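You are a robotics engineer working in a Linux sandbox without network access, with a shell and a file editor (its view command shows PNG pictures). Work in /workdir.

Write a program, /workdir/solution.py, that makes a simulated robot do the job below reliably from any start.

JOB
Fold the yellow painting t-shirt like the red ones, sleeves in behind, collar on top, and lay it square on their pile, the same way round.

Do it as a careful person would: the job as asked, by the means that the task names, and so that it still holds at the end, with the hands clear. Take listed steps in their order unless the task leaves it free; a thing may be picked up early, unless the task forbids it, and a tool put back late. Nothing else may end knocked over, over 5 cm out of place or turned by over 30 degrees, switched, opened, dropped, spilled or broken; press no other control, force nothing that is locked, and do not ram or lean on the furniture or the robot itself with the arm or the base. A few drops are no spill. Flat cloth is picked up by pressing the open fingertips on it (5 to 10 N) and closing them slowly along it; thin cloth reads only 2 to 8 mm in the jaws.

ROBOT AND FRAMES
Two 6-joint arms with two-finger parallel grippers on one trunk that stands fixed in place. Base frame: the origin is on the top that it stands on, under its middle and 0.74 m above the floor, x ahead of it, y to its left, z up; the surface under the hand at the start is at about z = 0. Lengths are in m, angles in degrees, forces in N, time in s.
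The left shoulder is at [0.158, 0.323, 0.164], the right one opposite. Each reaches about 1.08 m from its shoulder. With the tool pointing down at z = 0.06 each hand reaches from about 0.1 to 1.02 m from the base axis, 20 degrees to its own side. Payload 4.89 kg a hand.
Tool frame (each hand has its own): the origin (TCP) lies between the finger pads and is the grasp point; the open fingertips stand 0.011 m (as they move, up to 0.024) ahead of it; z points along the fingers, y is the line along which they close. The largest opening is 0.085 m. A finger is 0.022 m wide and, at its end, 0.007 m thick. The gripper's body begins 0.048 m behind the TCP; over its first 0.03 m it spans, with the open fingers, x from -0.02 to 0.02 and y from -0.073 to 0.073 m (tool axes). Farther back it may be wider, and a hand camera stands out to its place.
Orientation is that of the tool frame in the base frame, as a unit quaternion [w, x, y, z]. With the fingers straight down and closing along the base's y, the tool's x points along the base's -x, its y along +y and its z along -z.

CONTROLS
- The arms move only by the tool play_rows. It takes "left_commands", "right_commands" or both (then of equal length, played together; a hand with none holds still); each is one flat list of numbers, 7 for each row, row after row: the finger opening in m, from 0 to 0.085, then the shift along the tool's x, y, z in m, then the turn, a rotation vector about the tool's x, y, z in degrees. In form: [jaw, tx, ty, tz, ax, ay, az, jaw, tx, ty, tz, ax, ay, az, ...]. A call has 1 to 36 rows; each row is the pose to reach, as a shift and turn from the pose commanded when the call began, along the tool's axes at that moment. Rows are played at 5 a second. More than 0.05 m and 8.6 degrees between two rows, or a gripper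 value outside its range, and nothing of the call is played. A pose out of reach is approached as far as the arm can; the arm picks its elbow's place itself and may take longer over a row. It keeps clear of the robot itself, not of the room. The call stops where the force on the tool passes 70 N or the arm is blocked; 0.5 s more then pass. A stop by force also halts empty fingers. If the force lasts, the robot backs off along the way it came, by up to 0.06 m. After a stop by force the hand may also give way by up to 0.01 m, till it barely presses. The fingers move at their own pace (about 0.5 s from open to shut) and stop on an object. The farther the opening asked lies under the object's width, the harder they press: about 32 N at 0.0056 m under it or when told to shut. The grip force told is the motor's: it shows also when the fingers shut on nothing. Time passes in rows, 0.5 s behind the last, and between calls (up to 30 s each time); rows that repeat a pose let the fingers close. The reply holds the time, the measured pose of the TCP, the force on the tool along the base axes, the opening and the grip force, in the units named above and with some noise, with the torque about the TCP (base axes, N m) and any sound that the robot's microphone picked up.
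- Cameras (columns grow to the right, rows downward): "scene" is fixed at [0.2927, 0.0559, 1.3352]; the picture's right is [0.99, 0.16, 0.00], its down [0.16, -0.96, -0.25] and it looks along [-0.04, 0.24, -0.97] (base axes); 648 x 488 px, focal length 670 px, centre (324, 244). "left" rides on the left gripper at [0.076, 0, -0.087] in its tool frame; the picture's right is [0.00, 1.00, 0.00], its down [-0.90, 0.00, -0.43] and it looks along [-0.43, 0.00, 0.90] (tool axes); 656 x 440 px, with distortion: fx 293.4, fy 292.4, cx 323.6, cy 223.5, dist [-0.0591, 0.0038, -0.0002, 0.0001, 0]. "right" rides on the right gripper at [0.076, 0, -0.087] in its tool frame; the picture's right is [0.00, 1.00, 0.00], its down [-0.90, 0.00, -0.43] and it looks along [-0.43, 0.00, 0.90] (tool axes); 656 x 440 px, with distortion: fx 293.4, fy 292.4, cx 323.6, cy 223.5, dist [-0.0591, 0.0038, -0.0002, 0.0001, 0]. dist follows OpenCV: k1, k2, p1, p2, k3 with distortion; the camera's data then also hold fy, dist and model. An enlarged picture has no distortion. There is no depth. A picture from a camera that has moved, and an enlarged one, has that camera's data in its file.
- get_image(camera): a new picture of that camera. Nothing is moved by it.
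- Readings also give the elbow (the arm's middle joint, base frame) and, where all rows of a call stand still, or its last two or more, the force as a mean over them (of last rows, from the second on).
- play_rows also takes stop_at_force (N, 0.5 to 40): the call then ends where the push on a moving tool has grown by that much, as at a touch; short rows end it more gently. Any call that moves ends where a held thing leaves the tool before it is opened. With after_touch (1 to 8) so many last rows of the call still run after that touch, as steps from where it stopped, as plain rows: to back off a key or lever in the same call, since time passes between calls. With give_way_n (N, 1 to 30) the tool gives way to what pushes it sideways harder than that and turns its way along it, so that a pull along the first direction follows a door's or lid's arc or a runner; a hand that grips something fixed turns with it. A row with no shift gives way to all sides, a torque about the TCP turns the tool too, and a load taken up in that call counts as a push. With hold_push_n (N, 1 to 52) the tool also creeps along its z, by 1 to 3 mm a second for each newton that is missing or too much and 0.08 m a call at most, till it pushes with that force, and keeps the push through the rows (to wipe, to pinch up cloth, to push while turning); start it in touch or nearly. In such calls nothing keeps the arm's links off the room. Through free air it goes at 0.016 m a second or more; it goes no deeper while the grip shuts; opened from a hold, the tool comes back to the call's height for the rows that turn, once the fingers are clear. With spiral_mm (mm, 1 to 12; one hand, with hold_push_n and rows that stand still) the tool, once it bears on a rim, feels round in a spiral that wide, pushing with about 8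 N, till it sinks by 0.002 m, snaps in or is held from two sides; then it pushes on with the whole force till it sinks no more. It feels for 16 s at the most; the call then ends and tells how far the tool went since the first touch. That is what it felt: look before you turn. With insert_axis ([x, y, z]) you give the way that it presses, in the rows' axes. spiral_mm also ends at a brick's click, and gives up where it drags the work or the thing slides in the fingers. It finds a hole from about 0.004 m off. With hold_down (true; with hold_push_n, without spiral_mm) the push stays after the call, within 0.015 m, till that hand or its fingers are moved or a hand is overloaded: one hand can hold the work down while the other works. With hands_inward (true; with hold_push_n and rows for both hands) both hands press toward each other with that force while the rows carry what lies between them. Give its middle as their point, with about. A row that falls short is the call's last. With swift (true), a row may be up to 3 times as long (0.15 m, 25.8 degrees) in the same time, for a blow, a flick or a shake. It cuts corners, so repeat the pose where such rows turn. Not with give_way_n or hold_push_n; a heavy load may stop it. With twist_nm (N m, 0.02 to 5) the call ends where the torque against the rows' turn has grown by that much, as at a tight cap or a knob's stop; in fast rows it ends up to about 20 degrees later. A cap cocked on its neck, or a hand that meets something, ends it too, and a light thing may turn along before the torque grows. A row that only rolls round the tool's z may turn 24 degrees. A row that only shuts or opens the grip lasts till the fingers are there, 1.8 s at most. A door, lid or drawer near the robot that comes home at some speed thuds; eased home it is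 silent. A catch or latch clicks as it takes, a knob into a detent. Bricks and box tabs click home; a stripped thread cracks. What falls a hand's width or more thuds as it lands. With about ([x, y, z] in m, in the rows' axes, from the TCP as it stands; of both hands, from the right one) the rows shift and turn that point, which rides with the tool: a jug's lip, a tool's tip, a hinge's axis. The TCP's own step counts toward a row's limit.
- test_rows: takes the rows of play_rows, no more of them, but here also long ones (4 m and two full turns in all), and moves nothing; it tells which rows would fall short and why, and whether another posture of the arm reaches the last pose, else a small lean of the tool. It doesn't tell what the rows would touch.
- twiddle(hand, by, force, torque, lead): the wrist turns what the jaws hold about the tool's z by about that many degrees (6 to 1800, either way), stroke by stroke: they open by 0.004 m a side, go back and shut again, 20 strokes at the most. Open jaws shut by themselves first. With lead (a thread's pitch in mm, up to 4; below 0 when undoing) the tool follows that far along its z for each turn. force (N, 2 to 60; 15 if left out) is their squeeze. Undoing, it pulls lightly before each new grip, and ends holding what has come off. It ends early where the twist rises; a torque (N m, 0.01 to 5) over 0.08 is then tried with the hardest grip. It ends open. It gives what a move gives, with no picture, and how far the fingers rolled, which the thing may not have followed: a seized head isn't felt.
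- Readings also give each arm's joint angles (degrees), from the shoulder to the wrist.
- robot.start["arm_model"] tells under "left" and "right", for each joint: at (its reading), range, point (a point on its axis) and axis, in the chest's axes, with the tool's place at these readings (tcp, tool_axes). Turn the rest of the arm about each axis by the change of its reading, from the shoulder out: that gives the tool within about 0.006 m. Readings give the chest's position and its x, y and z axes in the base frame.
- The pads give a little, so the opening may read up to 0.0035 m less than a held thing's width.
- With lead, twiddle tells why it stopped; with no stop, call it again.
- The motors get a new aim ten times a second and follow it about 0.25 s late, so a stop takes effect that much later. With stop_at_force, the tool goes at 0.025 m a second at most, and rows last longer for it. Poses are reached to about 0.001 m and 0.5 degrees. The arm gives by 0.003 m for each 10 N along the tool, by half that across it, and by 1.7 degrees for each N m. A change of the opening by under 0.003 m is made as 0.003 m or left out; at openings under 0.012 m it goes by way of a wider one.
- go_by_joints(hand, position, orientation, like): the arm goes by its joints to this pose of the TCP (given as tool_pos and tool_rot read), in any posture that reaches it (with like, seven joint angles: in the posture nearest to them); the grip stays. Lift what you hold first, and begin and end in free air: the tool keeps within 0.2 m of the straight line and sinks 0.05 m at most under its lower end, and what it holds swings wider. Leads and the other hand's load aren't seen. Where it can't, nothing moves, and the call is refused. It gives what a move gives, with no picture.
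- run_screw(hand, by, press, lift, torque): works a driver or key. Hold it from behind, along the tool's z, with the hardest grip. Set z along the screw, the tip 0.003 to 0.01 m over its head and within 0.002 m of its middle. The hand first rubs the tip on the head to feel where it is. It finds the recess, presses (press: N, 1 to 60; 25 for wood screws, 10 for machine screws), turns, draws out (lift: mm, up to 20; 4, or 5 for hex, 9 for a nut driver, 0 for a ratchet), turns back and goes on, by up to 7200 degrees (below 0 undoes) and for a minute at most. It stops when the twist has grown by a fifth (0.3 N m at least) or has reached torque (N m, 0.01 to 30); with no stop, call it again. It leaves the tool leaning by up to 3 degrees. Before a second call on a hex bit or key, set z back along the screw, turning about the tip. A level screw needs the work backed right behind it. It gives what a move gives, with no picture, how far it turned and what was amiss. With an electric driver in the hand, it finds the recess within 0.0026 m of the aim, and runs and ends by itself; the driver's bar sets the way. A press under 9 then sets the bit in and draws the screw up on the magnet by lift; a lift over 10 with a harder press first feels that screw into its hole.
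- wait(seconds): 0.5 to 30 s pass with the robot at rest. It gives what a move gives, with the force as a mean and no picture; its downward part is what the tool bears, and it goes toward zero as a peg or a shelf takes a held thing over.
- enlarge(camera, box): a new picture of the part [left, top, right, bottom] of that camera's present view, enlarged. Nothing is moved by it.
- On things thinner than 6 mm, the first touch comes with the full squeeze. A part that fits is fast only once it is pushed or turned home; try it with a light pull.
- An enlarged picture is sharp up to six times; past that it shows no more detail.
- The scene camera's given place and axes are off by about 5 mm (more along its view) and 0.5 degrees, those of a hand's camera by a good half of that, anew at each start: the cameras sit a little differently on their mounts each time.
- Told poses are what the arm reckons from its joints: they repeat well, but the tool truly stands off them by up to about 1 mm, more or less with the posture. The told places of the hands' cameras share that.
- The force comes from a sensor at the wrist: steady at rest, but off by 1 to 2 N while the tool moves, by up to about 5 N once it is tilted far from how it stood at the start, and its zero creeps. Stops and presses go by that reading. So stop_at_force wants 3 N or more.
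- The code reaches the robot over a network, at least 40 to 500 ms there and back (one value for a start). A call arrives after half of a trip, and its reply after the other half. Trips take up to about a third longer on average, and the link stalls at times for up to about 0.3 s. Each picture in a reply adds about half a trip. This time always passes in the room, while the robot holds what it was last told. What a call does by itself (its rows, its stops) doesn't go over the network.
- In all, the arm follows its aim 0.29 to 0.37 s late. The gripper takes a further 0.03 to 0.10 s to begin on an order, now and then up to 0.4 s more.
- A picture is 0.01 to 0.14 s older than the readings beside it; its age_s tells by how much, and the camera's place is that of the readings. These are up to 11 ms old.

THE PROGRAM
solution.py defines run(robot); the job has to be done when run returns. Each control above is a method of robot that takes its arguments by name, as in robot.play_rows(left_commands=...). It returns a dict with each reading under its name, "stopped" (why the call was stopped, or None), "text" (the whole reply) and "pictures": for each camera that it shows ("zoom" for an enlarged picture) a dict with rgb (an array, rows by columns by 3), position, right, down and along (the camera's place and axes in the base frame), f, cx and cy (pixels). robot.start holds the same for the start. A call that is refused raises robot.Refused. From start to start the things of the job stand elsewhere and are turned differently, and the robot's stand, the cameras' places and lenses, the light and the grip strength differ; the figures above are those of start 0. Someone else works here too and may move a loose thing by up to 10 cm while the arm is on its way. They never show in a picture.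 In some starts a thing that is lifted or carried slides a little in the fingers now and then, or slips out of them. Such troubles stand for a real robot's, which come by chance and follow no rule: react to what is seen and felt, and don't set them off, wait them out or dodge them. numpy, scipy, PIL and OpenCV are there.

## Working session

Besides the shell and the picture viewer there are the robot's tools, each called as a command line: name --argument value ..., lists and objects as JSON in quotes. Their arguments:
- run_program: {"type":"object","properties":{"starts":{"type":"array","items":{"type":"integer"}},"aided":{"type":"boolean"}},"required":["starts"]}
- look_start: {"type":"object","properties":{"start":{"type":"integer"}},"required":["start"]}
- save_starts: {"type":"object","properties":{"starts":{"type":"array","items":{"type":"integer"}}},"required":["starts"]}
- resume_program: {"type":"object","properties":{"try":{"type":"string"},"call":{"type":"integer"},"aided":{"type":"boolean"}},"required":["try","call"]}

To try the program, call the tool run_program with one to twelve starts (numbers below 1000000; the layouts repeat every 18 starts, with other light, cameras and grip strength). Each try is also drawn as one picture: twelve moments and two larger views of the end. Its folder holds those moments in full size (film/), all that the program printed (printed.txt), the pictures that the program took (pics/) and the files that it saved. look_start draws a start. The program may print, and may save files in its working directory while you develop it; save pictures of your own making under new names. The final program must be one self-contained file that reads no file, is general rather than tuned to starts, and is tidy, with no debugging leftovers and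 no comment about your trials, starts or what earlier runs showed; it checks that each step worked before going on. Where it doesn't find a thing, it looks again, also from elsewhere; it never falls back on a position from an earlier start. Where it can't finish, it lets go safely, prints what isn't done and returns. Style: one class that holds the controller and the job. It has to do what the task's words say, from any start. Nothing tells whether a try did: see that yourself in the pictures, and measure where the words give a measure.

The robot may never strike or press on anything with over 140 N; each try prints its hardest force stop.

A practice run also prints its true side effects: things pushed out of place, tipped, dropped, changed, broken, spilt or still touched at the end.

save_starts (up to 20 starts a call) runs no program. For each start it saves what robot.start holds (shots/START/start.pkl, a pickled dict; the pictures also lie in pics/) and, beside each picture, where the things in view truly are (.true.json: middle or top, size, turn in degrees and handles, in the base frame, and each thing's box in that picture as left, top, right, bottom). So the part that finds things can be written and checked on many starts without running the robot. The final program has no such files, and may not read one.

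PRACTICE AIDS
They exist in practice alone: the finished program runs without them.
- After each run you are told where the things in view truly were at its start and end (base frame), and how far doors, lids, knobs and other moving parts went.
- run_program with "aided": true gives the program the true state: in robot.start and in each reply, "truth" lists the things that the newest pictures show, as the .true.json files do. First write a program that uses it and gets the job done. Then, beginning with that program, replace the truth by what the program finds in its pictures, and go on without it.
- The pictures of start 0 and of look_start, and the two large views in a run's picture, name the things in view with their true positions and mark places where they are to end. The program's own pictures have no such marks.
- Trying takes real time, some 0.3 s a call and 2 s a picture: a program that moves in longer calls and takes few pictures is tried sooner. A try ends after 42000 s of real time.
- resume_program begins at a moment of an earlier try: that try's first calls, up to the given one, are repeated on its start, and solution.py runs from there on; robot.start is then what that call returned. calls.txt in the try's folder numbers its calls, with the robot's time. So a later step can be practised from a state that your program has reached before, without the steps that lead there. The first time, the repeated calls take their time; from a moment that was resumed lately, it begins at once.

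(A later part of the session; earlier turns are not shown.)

```bash
cd /workdir; ls; ls dev; cat dev/base.py; cat dev/vis.py
```

```text
dev
pics
runs
shots
solution.py
start0
base.py
e1.py
e2.py
e3.py
e4.py
e5.py
e6.py
e7.py
e8.py
geo.py
kin.py
last.sh
mk.sh
mock.py
mont.py
vis.py
import numpy as np, cv2, time, pickle
from scipy.spatial.transform import Rotation as Rot, Slerp
HANDS=("left","right")
def q2R(q): return Rot.from_quat([q[1],q[2],q[3],q[0]]).as_matrix()
def R2q(R):
    q=Rot.from_matrix(R).as_quat(); return [float(q[3]),float(q[0]),float(q[1]),float(q[2])]
def rot(axis,deg):
    a=np.array(axis,float); return Rot.from_rotvec(a/np.linalg.norm(a)*np.radians(deg)).as_matrix()
DOWN=np.diag([-1.,1.,-1.])
def down(yaw=0,pitch=0,roll=0):
    """pitch>0: fingers point ahead (away from the camera side)"""
    return rot([0,0,1],yaw)@rot([1,0,0],roll)@rot([0,1,0],-pitch)@DOWN
class Base:
    def __init__(s,robot):
        s.r=robot; s.last=robot.start; s.n=0
        s.cmd={h:s.pose(h) for h in HANDS}
        s.jaw={h:(0.085 if s.last[h+'_width']>0.08 else 0.0 if s.last[h+'_width']<0.012 else s.last[h+'_width']) for h in HANDS}
        s.t0=time.time()
    def pose(s,h): return np.array(s.last[h+'_tool_pos'],float),q2R(s.last[h+'_tool_rot'])
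    def log(s,*a): print('[%5.1f|%4.0f]'%(s.last['t'],time.time()-s.t0),*a,flush=True,file=open('log.txt','a'))
    def note(s,t=None):
        return ' | '.join(l for l in (t or s.last['text']).split('\n') if not l.startswith(('t:','left_','right_','chest','left joints','right joints')))
    def state(s,tag=''):
        s.log(tag,*[f"{h[0]}: p{s.last[h+'_tool_pos']} F{s.last[h+'_wrist_force']} w{s.last[h+'_width']} g{s.last[h+'_grasp_force']}" for h in HANDS])
    def truth(s):
        for t in s.last.get('truth',[]) or []:
            if isinstance(t,dict) and 'paint' in t['name']: s.log('own',t['own_corners'],'neck',t['neck'],'open',t['lies_open'],'top',t['top_z']); return t
    def play(s,tracks,**kw):
        """tracks: hand -> list of (p,R,jaw)"""
        n=len(next(iter(tracks.values())))
        for i in range(0,n,36):
            args={}
            for h,tr in tracks.items():
                p0,R0=s.cmd[h]; rows=[]
                for p,R,j in tr[i:i+36]:
                    rows+=[float(j),*map(float,R0.T@(p-p0)),*map(float,np.degrees(Rot.from_matrix(R0.T@R).as_rotvec()))]
                args[h+'_commands']=rows
            s.last=s.r.play_rows(**args,**kw)
            for h,tr in tracks.items():
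                p,R,j=tr[i:i+36][-1]; s.jaw[h]=j
                mp,mR=s.pose(h)
                off=np.linalg.norm(mp-p)>0.006 or Rot.from_matrix(mR.T@R).magnitude()>0.05
                s.cmd[h]=(mp,mR) if (s.last['stopped'] or off or 'hold_push_n' in kw or 'stop_at_force' in kw) else (p,R)
                if off and not kw: s.log('OFF',h,np.round(mp-p,3),s.note())
            if s.last['stopped']:
                s.log('stopped:',s.last['stopped'][:90]); return False
        return True
    def path(s,*ways,step=0.04,turn=7.5,hold=0,**kw):
        """ways: dicts hand -> (p,R[,jaw])"""
        hs={h for w in ways for h in w}
        cur={h:(*s.cmd[h],s.jaw[h]) for h in hs}; tr={h:[] for h in hs}
        for w in ways:
            nxt={}
            for h in hs:
                g=list(w.get(h,()))+[None]*3
                nxt[h]=tuple(cur[h][k] if g[k] is None else np.array(g[k],float) for k in range(3))
            n=1
            for h in hs:
                n=max(n,np.linalg.norm(nxt[h][0]-cur[h][0])/step,np.degrees(Rot.from_matrix(cur[h][1].T@nxt[h][1]).magnitude())/turn)
            n=int(np.ceil(max(n,w.get('n',1)) if False else n))
            for h in hs:
                (p0,R0,j0),(p1,R1,j1)=cur[h],nxt[h]; rv=Rot.from_matrix(R0.T@R1).as_rotvec()
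                for k in range(1,n+1):
                    u=k/n; tr[h].append((p0+(p1-p0)*u,R0@Rot.from_rotvec(rv*u).as_matrix(),float(j0+(j1-j0)*u)))
            cur=nxt
        for h in hs: tr[h]+=[tr[h][-1]]*hold
        return s.play(tr,**kw)
    def go(s,h,p=None,R=None,jaw=None,**kw): return s.path({h:(p,R,jaw)},**kw)
    def grip(s,hs,jaw,n=1,hold=1,**kw):
        if isinstance(hs,str): hs=[hs]
        return s.play({h:[(*s.cmd[h],s.jaw[h]+(jaw-s.jaw[h])*min(1,k/n)) for k in range(1,n+1+hold)] for h in hs},**kw)
    def pic(s,cam,tag=''):
        s.last={**s.last,**s.r.get_image(camera=cam)}; p=s.last['pictures'][cam]; s.keep(p,tag or cam); return p
    def zoom(s,cam,box,tag=''):
        s.last={**s.last,**s.r.enlarge(camera=cam,box=[int(b) for b in box])}; p=s.last['pictures']['zoom']; s.keep(p,tag or 'zoom'); return p
    def keep(s,p,tag):
        s.n+=1; pickle.dump(dict(p,truth=s.last.get('truth')),open(f'p{s.n:02d}_{tag}.pkl','wb'))
    def pinch(s,h,xy,R,z=0.0,push=7,jaw=0.05,above=0.06):
        s.path({h:([xy[0],xy[1],z+above+0.04],R,jaw)},{h:([xy[0],xy[1],z+0.035],R,jaw)})
        s.go(h,[xy[0],xy[1],z-0.005],step=0.005,stop_at_force=4); s.state('touch')
        s.grip(h,0.0,n=10,hold=2,hold_push_n=push); s.state('shut')
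    def lookat(s,h,cam,target,up=(0,0,1)):
        cam=np.array(cam,float); a=np.array(target,float)-cam; a/=np.linalg.norm(a)
        r=np.cross(a,up); r/=np.linalg.norm(r); d=np.cross(a,r)
        C=np.array([[0,1,0],[-0.9018,0,-0.4322],[-0.4322,0,0.9018]])
        R=np.stack([r,d,a],1)@C
        return cam-R@np.array([0.076,0,-0.087]),R
    def test(s,h,p,R):
        p0,R0=s.cmd[h]
        r=s.r.test_rows(**{h+'_commands':[s.jaw[h],*map(float,R0.T@(np.array(p)-p0)),*map(float,np.degrees(Rot.from_matrix(R0.T@R).as_rotvec()))]})
        return r
    def over(s,h,x,y,z,yaw=0):
        """camera at x,y,z looking straight down"""
        R=down(yaw,-25.6); return np.array([x,y,z])-R@np.array([0.076,0,-0.087]),R
    def pinch2(s,goals,push=7,jaw=0.04,n=3,z=0.0):
        """goals: hand -> (xy,yaw)"""
        s.path({h:([*xy,z+0.09],down(a),jaw) for h,(xy,a) in goals.items()},{h:([*xy,z+0.04],down(a),jaw) for h,(xy,a) in goals.items()},step=0.05,turn=8.5)
        s.state('above')
        for h,(xy,a) in goals.items():
            s.go(h,[*xy,z+0.005],step=0.005,stop_at_force=4); s.state('touch')
        s.grip(list(goals),0.0,n=n,hold=0,hold_push_n=push); s.state('shut')
def project(p,X):
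    d=np.asarray(X,float)-p['position']; z=d@p['along']
    z=np.where(z>1e-3,z,np.nan)
    x=d@p['right']/z; y=d@p['down']/z
    if p.get('dist') is not None:
        k1,k2,p1,p2,k3=p['dist']; r2=x*x+y*y; r2=np.where(r2<4,r2,np.nan); k=1+r2*(k1+r2*(k2+r2*k3))
        x,y=x*k+2*p1*x*y+p2*(r2+2*x*x),y*k+p1*(r2+2*y*y)+2*p2*x*y
    return np.stack([p['cx']+p['f']*x,p['cy']+p.get('fy',p['f'])*y],-1)
X0,X1,Y0,Y1,RES=-0.05,0.75,-0.6,0.6,0.002
def rect(p,z=0.005):
    X,Y=np.meshgrid(np.arange(X0,X1,RES),np.arange(Y0,Y1,RES),indexing='ij')
    uv=np.nan_to_num(project(p,np.stack([X,Y,X*0+z],-1)),nan=-9).astype(np.float32)-0.5
    return cv2.remap(p['rgb'],uv[...,0],uv[...,1],cv2.INTER_LINEAR)
def ymask(im):
    f=cv2.GaussianBlur(im.astype(np.float32),(0,0),0.8)+4
    m=((np.log(f[...,1]/f[...,2])>0.58)&(f[...,0]>f[...,1])&(f[...,1]>25)).astype(np.uint8)
    m=cv2.morphologyEx(m,cv2.MORPH_CLOSE,np.ones((3,3),np.uint8))
    cs,_=cv2.findContours(m,cv2.RETR_EXTERNAL,cv2.CHAIN_APPROX_NONE)
    c=max(cs,key=cv2.contourArea); m=np.zeros_like(m); cv2.drawContours(m,[c],0,1,-1)
    return m,np.stack([X0+c[:,0,1]*RES,Y0+c[:,0,0]*RES],1)
def inset(m,tip,r=0.045,by=0.025):
    P=np.argwhere(m)*RES+[X0,Y0]; q=P[np.linalg.norm(P-tip,axis=1)<r].mean(0); u=(tip-q)/np.linalg.norm(tip-q)
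    return tip-u*by,u
def yaw_out(u): return np.degrees(np.arctan2(-u[1],-u[0]))
def near(a,c): return (a-c+180)%360-180+c
```

```bash
cd /workdir/dev; cat kin.py; cat e8.py; cat mock.py; cat last.sh; cat mk.sh
```

```text
class Arm:
    """Kinematics of one arm, from the description that the robot gives of itself."""
    def __init__(s,model,chest):
        k=[0,1,3,4,5,6]
        s.at=np.array(model['at'])[k]; s.range=np.array(model['range'])[k]
        s.pt=np.array(model['point'])[k]+chest; s.ax=np.array(model['axis'])[k]; s.ax/=np.linalg.norm(s.ax,axis=1)[:,None]
        s.tcp=np.array(model['tcp'])+chest; s.R=Rot.from_matrix(np.array(model['tool_axes']).T).as_matrix()
    def fk(s,q):
        R=np.eye(3); t=np.zeros(3); P=[]; A=[]
        for p,a,d in zip(s.pt,s.ax,np.radians(q-s.at)):
            P.append(R@p+t); A.append(R@a)
            Q=cv2.Rodrigues(a*d)[0]; t=t+R@(p-Q@p); R=R@Q
        return R@s.tcp+t,R@s.R,np.array(P),np.array(A)
    def ik(s,p,R,q):
        q=np.array(q,float)
        for _ in range(40):
            p1,R1,P,A=s.fk(q); e=np.r_[p-p1,0.3*cv2.Rodrigues(R@R1.T)[0].ravel()]
            if np.linalg.norm(e)<2e-4: return q
            J=np.vstack([np.cross(A,p1-P).T,0.3*A.T]); dq=J.T@np.linalg.solve(J@J.T+1e-5*np.eye(6),e)
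            q+=np.degrees(dq*min(1,0.4/np.abs(dq).max()))
        return None
    def rear(s,q):
        _,_,P,A=s.fk(q); n=P[1]-P[0]; n/=np.linalg.norm(n)
        return min(P[2][0]-0.06*n[0],P[2][0]+0.2*n[0])-0.06*np.sqrt(1-n[0]**2)
class Dev(Base):
    def __init__(s,robot):
        Base.__init__(s,robot)
        m=robot.start.get('arm_model') or pickle.load(open('/workdir/shots/0/start.pkl','rb'))['arm_model']
        s.arm={h:Arm(m[h],np.array([0,0,0.164])) for h in HANDS}
    def q(s,h): return np.array(s.last[h+'_joint angles'])[[0,1,3,4,5,6]]
    def play(s,tracks,**kw):
        out={}
        for h,tr in tracks.items():
            q=s.q(h); need=[]
            for p,R,j in tr:
                for pitch in range(0,60,2):
                    q1=s.arm[h].ik(p,rot([0,1,0],pitch)@R,q)
                    if q1 is None: raise Exception(f'{h} out of reach at {p}')
                    if s.arm[h].rear(q1)>-0.222: break
                else: raise Exception(f'{h} near wall at {p}')
                q=q1; need.append(pitch)
            k=np.arange(len(tr)); need=[max(np.array(need)-4*abs(k-i)) for i in k]
            out[h]=[(*s.cmd[h],s.jaw[h])]+[(p,rot([0,1,0],a)@R,j) for (p,R,j),a in zip(tr,need)]
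        tracks={h:[] for h in out}; f=3 if kw.get('swift') else 1
        for i in range(1,len(tr)+1):
            n=int(np.ceil(max(1,*[max(np.linalg.norm(o[i][0]-o[i-1][0])/0.0495/f,np.degrees(Rot.from_matrix(o[i-1][1].T@o[i][1]).magnitude())/8.55/f) for o in out.values()])))
            for h,o in out.items():
                (p0,R0,j0),(p1,R1,j1)=o[i-1],o[i]; rv=Rot.from_matrix(R0.T@R1).as_rotvec()
                tracks[h]+=[(p0+(p1-p0)*k/n,R0@Rot.from_rotvec(rv*k/n).as_matrix(),j1) for k in range(1,n+1)]
        ok=Base.play(s,tracks,**kw)
        if not ok and 'stop_at_force' not in kw and 'blocked' in s.last['stopped']: raise Exception(s.last['stopped'])
        return ok
    def lean(s,h,p,yaw):
        for pitch in range(0,-61,-5):
            R=rot([0,1,0],-pitch)@down(yaw); q=s.arm[h].ik(np.array(p,float),R,s.q(h))
            if q is not None and s.arm[h].rear(q)>-0.205: break
        return np.array(p,float),R
    def both(s,x,z,d,y=0): return {'left':s.lean('left',[x,y+d/2,z],-90),'right':s.lean('right',[x,y-d/2,z],90)}
    def fast(s,*w,**kw): return s.path(*w,step=0.049,turn=8.5,**kw)
    def pinch3(s,goals,jaw=0.04,zp=0.0245,n=7):
        """press by position, shut in rows that move a little"""
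        s.fast({h:s.lean(h,[*xy,0.10],a)+(jaw,) for h,(xy,a) in goals.items()},{h:([*xy,0.045],down(a),jaw) for h,(xy,a) in goals.items()},hold=1)
        s.path({h:([*xy,zp-0.002],) for h,(xy,a) in goals.items()},step=0.012); s.state('press')
        s.play({h:[(np.array([*xy,zp-0.002+0.003*min(k,n)/n]),down(a),jaw*max(0,1-k/n)) for k in range(1,n+1)] for h,(xy,a) in goals.items()}); s.state('shut')
    def yaw(s,h): R=s.cmd[h][1]; return np.degrees(np.arctan2(-R[0,1],R[1,1]))
    def up(s,h,dz): return s.lean(h,s.cmd[h][0]+[0,0,dz],s.yaw(h))
    def pinch4(s,goals,jaw=0.04,zp=0.0245):
        s.fast({h:s.lean(h,[*xy,0.10],a)+(jaw,) for h,(xy,a) in goals.items()},{h:([*xy,0.045],down(a),jaw) for h,(xy,a) in goals.items()},{h:([*xy,0.034],) for h,(xy,a) in goals.items()},{h:([*xy,zp-0.002],) for h,(xy,a) in goals.items()},hold=1)
        s.state('press')
        js=list(np.arange(jaw-0.007,0.0115,-0.007))+[0,0]
        s.play({h:[(np.array([*xy,zp-0.002+0.003*(k+1)/len(js)]),down(a),j) for k,j in enumerate(js)] for h,(xy,a) in goals.items()}); s.state('shut')
    def survey(s,tag,x=0.46):
        s.fast({h:s.lean(h,[*s.cmd[h][0][:2],max(0.12,s.cmd[h][0][2])],s.yaw(h)) for h in HANDS},{'left':s.over('left',x,0.0,0.5),'right':([0.42,-0.42,0.2],down(70))})
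        p=s.pic('left',tag); t=s.truth(); s.zoom('left',[150,10,500,270],tag+'z'); return p,t
    def let(s,away,jaw=0.04):
        s.play({h:[(s.cmd[h][0]+np.array([*(np.array(u)*a),b]),s.cmd[h][1],jaw) for a,b in((0,0.001),(0,0.002),(0,0.003),(0.01,0.012),(0.025,0.035),(0.03,0.07))] for h,u in away.items()})
    def arc(s,h,to,rise,zend=0.04):
        a=s.cmd[h][0]; b=np.array([*to,zend]); y=s.yaw(h)
        return [{h:s.lean(h,a+(b-a)*u+[0,0,rise*v],y)} for u,v in((0.1,0.35),(0.3,0.8),(0.5,1),(0.7,0.8),(0.9,0.35),(1,0))]
    def pinch5(s,goals,jaw=0.04,zp=0.0245,shift=0.009):
        """goals: hand -> (xy, R, inward direction)"""
        s.fast({h:([*xy,0.10],R,jaw) for h,(xy,R,u) in goals.items()},{h:([*xy,0.045],) for h,(xy,R,u) in goals.items()},{h:([*xy,0.033],) for h,(xy,R,u) in goals.items()},{h:([*xy,zp-0.002],) for h,(xy,R,u) in goals.items()})
        s.state('press')
        js=list(np.arange(jaw-0.007,0.0115,-0.007))+[0,0]; n=len(js)
        s.play({h:[(np.array([*(xy+u*shift*(k+1)/n),zp-0.002+0.003*(k+1)/n]),s.cmd[h][1],j) for k,j in enumerate(js)] for h,(xy,R,u) in goals.items()}); s.state('shut')
    def arc2(s,goals,zend=0.04):
        """goals: hand -> (to, rise, R)"""
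        out=[]
        for u,v in((0.08,0.35),(0.28,0.8),(0.5,1),(0.72,0.8),(0.92,0.35),(1,0)):
            w={}
            for h,(to,rise,R) in goals.items():
                a,R0=s.cmd[h]; b=np.array([*to,zend])
                w[h]=(a+(b-a)*u+[0,0,rise*v],R0@Rot.from_rotvec(Rot.from_matrix(R0.T@R).as_rotvec()*u).as_matrix())
            out.append(w)
        return out
def run(robot):
    s=Dev(robot); s.state(); s.jaw={h:0.04 for h in HANDS}
    p=s.pic('left'); m,c=ymask(rect(p,0.01))
    k=c[np.abs(c[:,1]+0.005)<0.003]; k=k[np.argmin(k[:,0])]; s.log(k)
    s.pinch5({'left':(k+[0.014,0],down(-90),np.array([1.,0]))},jaw=0.06,zp=0.0245,shift=0.009); s.pic('left','pinch')
    def tip(x,y,z,pitch,yaw=-90):
        R=rot([0,0,1],yaw+90)@rot([0,1,0],-pitch)@down(-90); return {'left':(np.array([x,y,z])-0.024*R[:,2],R)}
    s.fast(tip(0.37,0,0.07,0),tip(0.44,0,0.18,-20),{**tip(0.47,0.03,0.3,-45),'right':s.lookat('right',[0.2,-0.33,0.25],[0.47,0.03,0.1])},hold=2); s.state('hang')
    s.pic('right','hang'); s.zoom('right',[200,40,460,300],'hangz')
    C=np.array([0.31,0.433]); u=np.array([0.996,-0.087])
    def at(a,h,pitch): return tip(*(C+u*(a-0.1145)),0.042+h,pitch,-95)
    for a,h,pt in((-0.02,0.24,-45),(-0.02,0.24,-60),(0,0.2,-45),(0,0.2,-60)): s.log(a,h,pt,s.test('left',*at(a,h,pt)['left'])['text'])
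    s.fast(tip(0.4,0.35,0.3,-55),{**at(-0.015,0.24,-55),'right':s.lookat('right',[0.5,0.0,0.25],[0.25,0.43,0.05])},hold=3); s.state('over'); s.pic('right','over')
    s.path(at(0,0.2,-55),at(0.1,0.1,-55),step=0.025); s.zoom('right',[200,60,460,280],'midz')
    s.path(at(0.19,0.025,-55),at(0.215,0.012,-55),step=0.025); s.state('laid'); s.zoom('right',[200,60,460,280],'laidz')
    R=s.cmd['left'][1]; p0=s.cmd['left'][0]
    s.play({'left':[(p0+[a,0,b],R,0.03) for a,b in((0,0.002),(0,0.004),(0.015,0.006),(0.035,0.012),(0.05,0.04),(0.05,0.08))]})
    s.fast({'left':s.over('left',0.4,0.433,0.45)}); s.zoom('right',[200,60,460,280],'endz'); s.pic('left','end'); s.zoom('left',[200,50,450,270],'endz'); s.truth()
# dry run on a kinematic stand-in: mock.py lx ly lz rx ry rz picture.pkl
import sys,os,pickle,numpy as np,runpy
os.makedirs('/tmp/mock',exist_ok=True); os.chdir('/tmp/mock'); open('log.txt','w')
G=runpy.run_path('/workdir/solution.py'); Rot=G['Rot']
class M:
    def __init__(s,poses,pic):
        s.start=pickle.load(open('/workdir/shots/0/start.pkl','rb')); s.pic=pic
        s.arm={h:G['Arm'](s.start['arm_model'][h],np.array([0,0,0.164])) for h in G['HANDS']}
        s.q={h:s.arm[h].at for h in s.arm}; s.P=poses; s.t=0
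        for h in s.arm: s.q[h]=s.arm[h].ik(*poses[h],s.q[h])
        s.start.update(s.rep())
    def rep(s):
        r={'stopped':None,'text':'','t':s.t}
        for h,(p,R) in s.P.items():
            r[h+'_tool_pos']=list(np.round(p,4).tolist()); r[h+'_tool_rot']=G['R2q'](R); r[h+'_joint angles']=np.insert(s.q[h],2,0); r[h+'_wrist_force']=[0,0,0]; r[h+'_width']=0.005; r[h+'_grasp_force']=0
        return r
    def play_rows(s,**k):
        for h in s.arm:
            if h+'_commands' in k:
                rows=np.reshape(k[h+'_commands'],(-1,7)); p0,R0=s.P[h]; n=len(rows)
                for r in rows:
                    p,R=p0+R0@r[1:4],R0@Rot.from_rotvec(np.radians(r[4:])).as_matrix()
                    f=3 if k.get('swift') else 1
                    assert np.linalg.norm(p-s.P[h][0])<=0.05*f+1e-9 and np.degrees(Rot.from_matrix(R.T@s.P[h][1]).magnitude())<=8.6*f
                    s.P[h]=p,R; s.q[h]=s.arm[h].ik(p,R,s.q[h])
                    assert (s.q[h]>s.arm[h].range[:,0]).all() and (s.q[h]<s.arm[h].range[:,1]).all(),(h,s.q[h])
        s.t+=0.7+0.2*n; return s.rep()
    def get_image(s,camera): return {'pictures':{camera:s.pic},'truth':[{'name':'paint','own_corners':[[0.13,0.15,0],[0.13,-0.15,0],[0.42,0.25,0],[0.42,-0.25,0]],'neck':[0.5,0,0],'lies_open':1,'top_z':0}]}
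    def enlarge(s,camera,box): return {'pictures':{'zoom':s.pic}}
    def test_rows(s,**k): return {'text':''}
    def wait(s,seconds): s.t+=seconds; return s.rep()
a=list(map(float,sys.argv[1:9])); D=G['down']
m=M({'left':(np.array(a[:3]),D(a[3])),'right':(np.array(a[4:7]),D(a[7]))},pickle.load(open(sys.argv[9],'rb')))
try: G['run'](m)
finally: print(os.popen('tail -3 log.txt').read())
#!/bin/bash
cd /workdir; d=$(ls -d runs/* | tail -1); echo $d; cat $d/log.txt | cut -c1-${W:-330}; tail -5 $d/printed.txt; python3 dev/mont.py $d "$@"
#!/bin/bash
cd /workdir/dev; cat base.py "$@" > ../solution.py
```

```bash
cd /workdir/dev; ls ../runs; ls ../runs/011_start0; cat mont.py
sed -i "s/s.lookat('right',\[0.2,-0.33,0.25\],\[0.47,0.03,0.1\])/s.lookat('right',[0.36,-0.42,0.22],[0.47,0.03,0.1],up=(0,0,-1))/; s/s.lookat('right',\[0.5,0.0,0.25\],\[0.25,0.43,0.05\])/s.lookat('right',[0.42,-0.08,0.22],[0.28,0.43,0.07],up=(0,0,-1))/" e8.py; ./mk.sh vis.py kin.py e8.py; tail -12 ../runs/011_start0/log.txt | cut -c1-300
```

```text
002_start1
003_start0
004_start0
005_start0
006_start0
007_start0
008_start0
009_start0
010_start0
011_start0
calls.txt
film
film.png
log.txt
p01_left.pkl
p02_flat.pkl
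p03_flatz.pkl
p04_sleeves.pkl
p05_sleevesz.pkl
p06_sides.pkl
p07_sidesz.pkl
p08_packet.pkl
p09_packetz.pkl
pics
printed.txt
solution.py
import sys,glob,pickle,cv2,numpy as np
# usage: mont.py rundir cols width [patterns...]
d=sys.argv[1]; cols=int(sys.argv[2]); w=int(sys.argv[3]); pats=sys.argv[4:] or ['p*']
fs=[]
for p in pats: fs+=sorted(glob.glob(f'{d}/**/{p}.pkl',recursive=True))
ims=[]
for f in fs:
    im=pickle.load(open(f,'rb'))['rgb'][:,:,::-1]
    h=int(w*0.68); k=min(w/im.shape[1],h/im.shape[0])
    im=cv2.resize(im,None,fx=k,fy=k,interpolation=cv2.INTER_AREA if k<1 else cv2.INTER_CUBIC)
    c=np.zeros((h,w,3),np.uint8); c[:min(h,im.shape[0]),:min(w,im.shape[1])]=im[:h,:w]
    cv2.putText(c,f.split('/')[-1][:-4],(3,14),0,0.5,(255,0,255),1); ims.append(c)
while len(ims)%cols: ims.append(np.zeros_like(ims[0]))
cv2.imwrite('/tmp/m.png',np.vstack([np.hstack(ims[i:i+cols]) for i in range(0,len(ims),cols)]))
[141.4| 363] press l: p[0.1392, 0.1421, 0.025] F[-1.5, 0.4, 6.4] w0.0403 g0.7 r: p[0.1233, -0.0868, 0.025] F[-1.1, 2.1, 11.5] w0.0408 g2.6
[143.3| 390] shut l: p[0.1394, 0.1338, 0.0271] F[0.3, 1.1, 0.2] w0.0039 g8.8 r: p[0.1238, -0.079, 0.0276] F[0.6, -1.7, 9.5] w0.0044 g19.4
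[145.3| 420] OFF right [ 0.002  0.01  -0.002] right hand out of reach, approached as far as the arm can: row 5 (row 5: the arm would meet the robot's body; short by 0.006 m and 3.0 degrees)
[145.3| 420] OFF left [-0.001  0.006  0.011] right hand out of reach, approached as far as the arm can: row 5 (row 5: the arm would meet the robot's body; short by 0.006 m and 3.0 degrees)
[145.3| 420] hemfold l: p[0.1421, 0.0714, 0.0513] F[1.0, 0.0, 0.2] w0.0039 g9.5 r: p[0.1246, -0.1065, 0.0379] F[-0.3, 0.9, 0.1] w0.0039 g31.9
[153.1| 445] own [[0.098, -0.091, 0.015], [0.118, 0.07, 0.022], [0.432, 0.004, 0.013], [0.394, -0.007, 0.019]] neck [0.515, 0.011, 0.002] open 0.59 top 0.039
[153.1| 445] left [0.12362629 0.04448542] 0.18568428305035772
[153.1| 445] right [ 0.12035864 -0.10153468] 0.1935778770947598
[160.0| 465] press l: p[0.1233, 0.0439, 0.0254] F[0.1, 2.6, 8.7] w0.0395 g1.5 r: p[0.1203, -0.1003, 0.0266] F[0.7, -1.2, 11.9] w0.038 g1.7
[162.2| 493] shut l: p[0.1315, 0.0441, 0.0278] F[-2.4, -0.8, 6.6] w0.0031 g10.3 r: p[0.1288, -0.0999, 0.0289] F[-2.2, 1.0, 9.4] w0.0052 g32.0
[166.7| 553] fold l: p[0.4389, 0.0538, 0.0557] F[-0.4, 0.9, -0.4] w0.0029 g8.6 r: p[0.4517, -0.0902, 0.0562] F[-1.1, 0.8, 0.3] w0.0047 g31.7
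[172.0| 579] own [[0.463, -0.068, 0.04], [0.47, 0.087, 0.042], [0.428, 0.001, 0.01], [0.392, -0.01, 0.015]] neck [0.51, 0.009, 0.002] open 0.32 top 0.061
```

```bash
cd /workdir/dev; python3 mock.py 0.5 -0.0 0.4 0 0.42 -0.42 0.2 70 /workdir/runs/011_start0/p08_packet.pkl; cd /workdir; python3 dev/mont.py runs/011_start0 2 500 'p0[3579]*'
```

```text
[ 13.4|   0] over l: p[0.2006, 0.4426, 0.2958] F[0, 0, 0] w0.005 g0 r: p[0.3894, 0.0314, 0.2194] F[0, 0, 0] w0.005 g0
[ 17.8|   0] laid l: p[0.4297, 0.4225, 0.0678] F[0, 0, 0] w0.005 g0 r: p[0.3894, 0.0314, 0.2194] F[0, 0, 0] w0.005 g0
[ 22.8|   0] own [[0.13, 0.15, 0], [0.13, -0.15, 0], [0.42, 0.25, 0], [0.42, -0.25, 0]] neck [0.5, 0, 0] open 1 top 0
```

View /tmp/m.png

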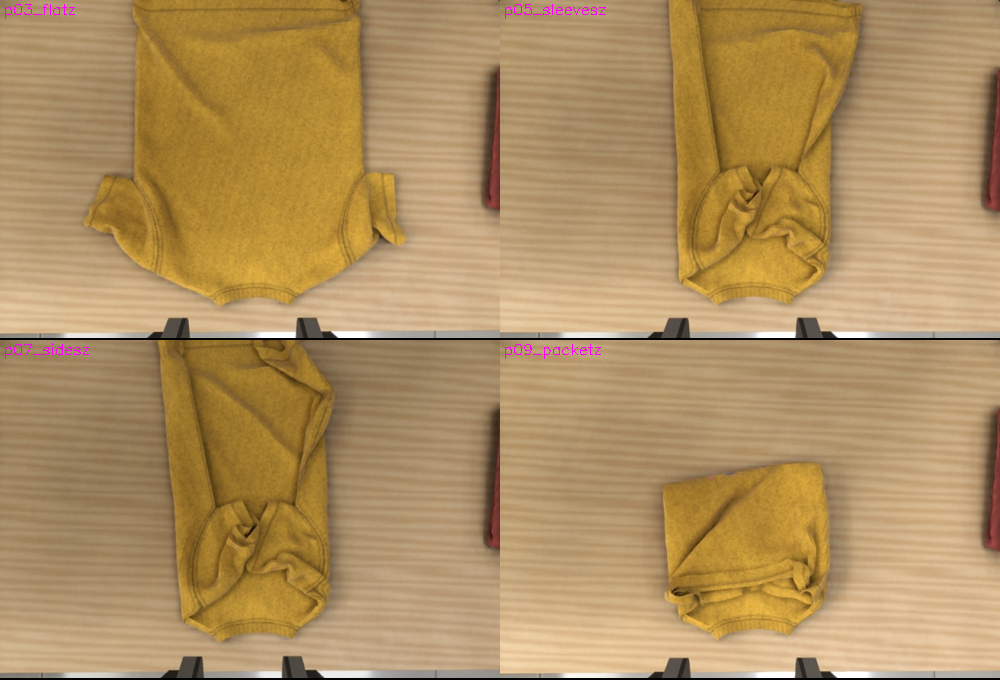

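resume_program --try "011_start0" --call 82 --aided true

```text
start 0: the program ran to its end; ended at 198 s after 22 calls; force stops 0; side effects: none; picture: runs/012_start0/film.png
truly, at the start (base frame, m): painting t-shirt middle [0.231, 0.147, 0.026], its own corners (two of the hem, then the upper outer ends) [[0.212, 0.146, 0.001], [0.266, 0.107, 0.001], [0.301, 0.082, 0.005], [0.141, 0.188, 0.001]], the middle of its top edge [0.277, 0.042, 0.001], 24% lying open; teal box left front ear middle [0.47, 0.622, 0.002], turned to -0.0 degrees (shut 90.0, open 0.0); teal box left side middle [0.382, 0.622, 0.002], turned to 0.0 degrees (shut 90.0, open 0.0); teal box front wall middle [0.468, 0.745, 0.002], turned to -0.0 degrees (shut 90.0, open 0.0); teal box wall top middle [0.493, 0.745, 0.002], turned to -0.0 degrees (shut 90.0, open 0.0); teal box inner wall middle [0.517, 0.745, 0.002], turned to 0.0 degrees (shut 90.0, open 0.0); teal box middle [0.382, 0.745, 0.002], turned 90.0 degrees; teal box left back ear middle [0.297, 0.622, 0.002], turned to 0.0 degrees (shut 90.0, open 0.0); teal box back wall middle [0.296, 0.745, 0.002], turned to -0.0 degrees (shut 90.0, open 0.0); folded red t-shirt middle [0.31, 0.433, 0.031], turned 85.0 degrees; teal box right front ear middle [0.47, 0.868, 0.002], turned to -0.0 degrees (shut 90.0, open 0.0); folded red t-shirt middle [0.3, 0.435, 0.01], turned 83.0 degrees; teal box left lid wing middle [0.213, 0.632, 0.002], turned to 0.0 degrees (shut 90.0, open 0.0); teal box right side middle [0.382, 0.868, 0.002], turned to 0.0 degrees (shut 90.0, open 0.0); teal box lid middle [0.216, 0.745, 0.002], turned to -0.0 degrees (shut 90.0, open 0.0); teal box right back ear middle [0.297, 0.868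, 0.002], turned to 0.0 degrees (shut 90.0, open 0.0)
truly, at the end (base frame, m): painting t-shirt middle [0.332, 0.434, 0.062], its own corners (two of the hem, then the upper outer ends) [[0.245, 0.405, 0.043], [0.292, 0.502, 0.043], [0.285, 0.427, 0.07], [0.306, 0.415, 0.073]], the middle of its top edge [0.235, 0.448, 0.046], 25% lying open; folded red t-shirt middle [0.31, 0.433, 0.031], turned 85.0 degrees; folded red t-shirt middle [0.3, 0.435, 0.01], turned 83.0 degrees; teal box left front ear middle [0.47, 0.622, 0.002], turned to -0.0 degrees (shut 90.0, open 0.0); teal box left side middle [0.382, 0.622, 0.002], turned to 0.0 degrees (shut 90.0, open 0.0); teal box left back ear middle [0.297, 0.622, 0.002], turned to 0.0 degrees (shut 90.0, open 0.0); teal box left lid wing middle [0.213, 0.632, 0.002], turned to 0.0 degrees (shut 90.0, open 0.0)
truly, parts that move: teal box left front ear turns from 90 (shut) to 0 (open) degrees: -0 at the start, -0 to -0 on the way, -0 at the end; teal box left side turns from 90 (shut) to 0 (open) degrees: 0 at the start, 0 to 0 on the way, 0 at the end; teal box front wall turns from 90 (shut) to 0 (open) degrees: -0 at the start, -0 to -0 on the way, -0 at the end; teal box wall top turns from 90 (shut) to 0 (open) degrees: -0 at the start, -0 to -0 on the way, -0 at the end; teal box inner wall turns from 90 (shut) to 0 (open) degrees: 0 at the start, 0 to 0 on the way, 0 at the end; teal box left back ear turns from 90 (shut) to 0 (open) degrees: 0 at the start, 0 to 0 on the way, 0 at the end; teal box back wall turns from 90 (shut) to 0 (open) degrees: -0 at the start, -0 to -0 on the way, -0 at the end; teal box right front ear turns from 90 (shut) to 0 (open) degrees: -0 at the start, -0 to -0 on the way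, -0 at the end
```

```bash
cd /workdir; W=200 dev/last.sh 3 450 'p*'
```

```text
runs/012_start0
[172.0|   0]  l: p[0.5294, -0.0015, 0.3891] F[-2.1, -0.1, -0.5] w0.04 g0.2 r: p[0.4198, -0.4193, 0.2001] F[-0.3, 0.4, 0.0] w0.0395 g0.2
[172.0|   1] [ 0.298 -0.002]
[176.0|  10] press l: p[0.3127, -0.0035, 0.0243] F[-0.1, 1.3, 5.9] w0.0616 g0.9 r: p[0.4198, -0.4193, 0.2001] F[-0.3, 0.3, 0.2] w0.0395 g0.1
[178.3|  44] shut l: p[0.3218, -0.0037, 0.0298] F[-3.2, 0.4, 10.7] w0.0081 g10.1 r: p[0.4197, -0.4193, 0.2001] F[-0.3, 0.3, 0.1] w0.0395 g0.0
[181.9|  84] hang l: p[0.4871, 0.0294, 0.3173] F[-1.1, -1.4, -0.7] w0.0068 g6.3 r: p[0.3874, -0.3083, 0.2221] F[-0.9, 2.2, 0.5] w0.0395 g0.1
[181.9|  89] -0.02 0.24 -45 every row is in reach
[181.9|  90] -0.02 0.24 -60 every row is in reach
[181.9|  91] 0 0.2 -45 every row is in reach
[181.9|  92] 0 0.2 -60 every row is in reach
[186.9| 134] over l: p[0.2011, 0.4416, 0.294] F[-2.3, -1.6, -1.2] w0.0068 g6.4 r: p[0.3884, 0.0309, 0.2186] F[-1.6, 1.9, 1.0] w0.0395 g0.1
[191.8| 198] laid l: p[0.4298, 0.4212, 0.0667] F[-2.7, -1.7, 0.4] w0.0073 g6.7 r: p[0.3885, 0.0309, 0.2186] F[-1.7, 1.7, 1.0] w0.0395 g0.0
[197.0| 223] own [[0.245, 0.405, 0.043], [0.292, 0.502, 0.043], [0.285, 0.427, 0.07], [0.306, 0.415, 0.073]] neck [0.235, 0.448, 0.046] open 0.25 top 0.095
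```

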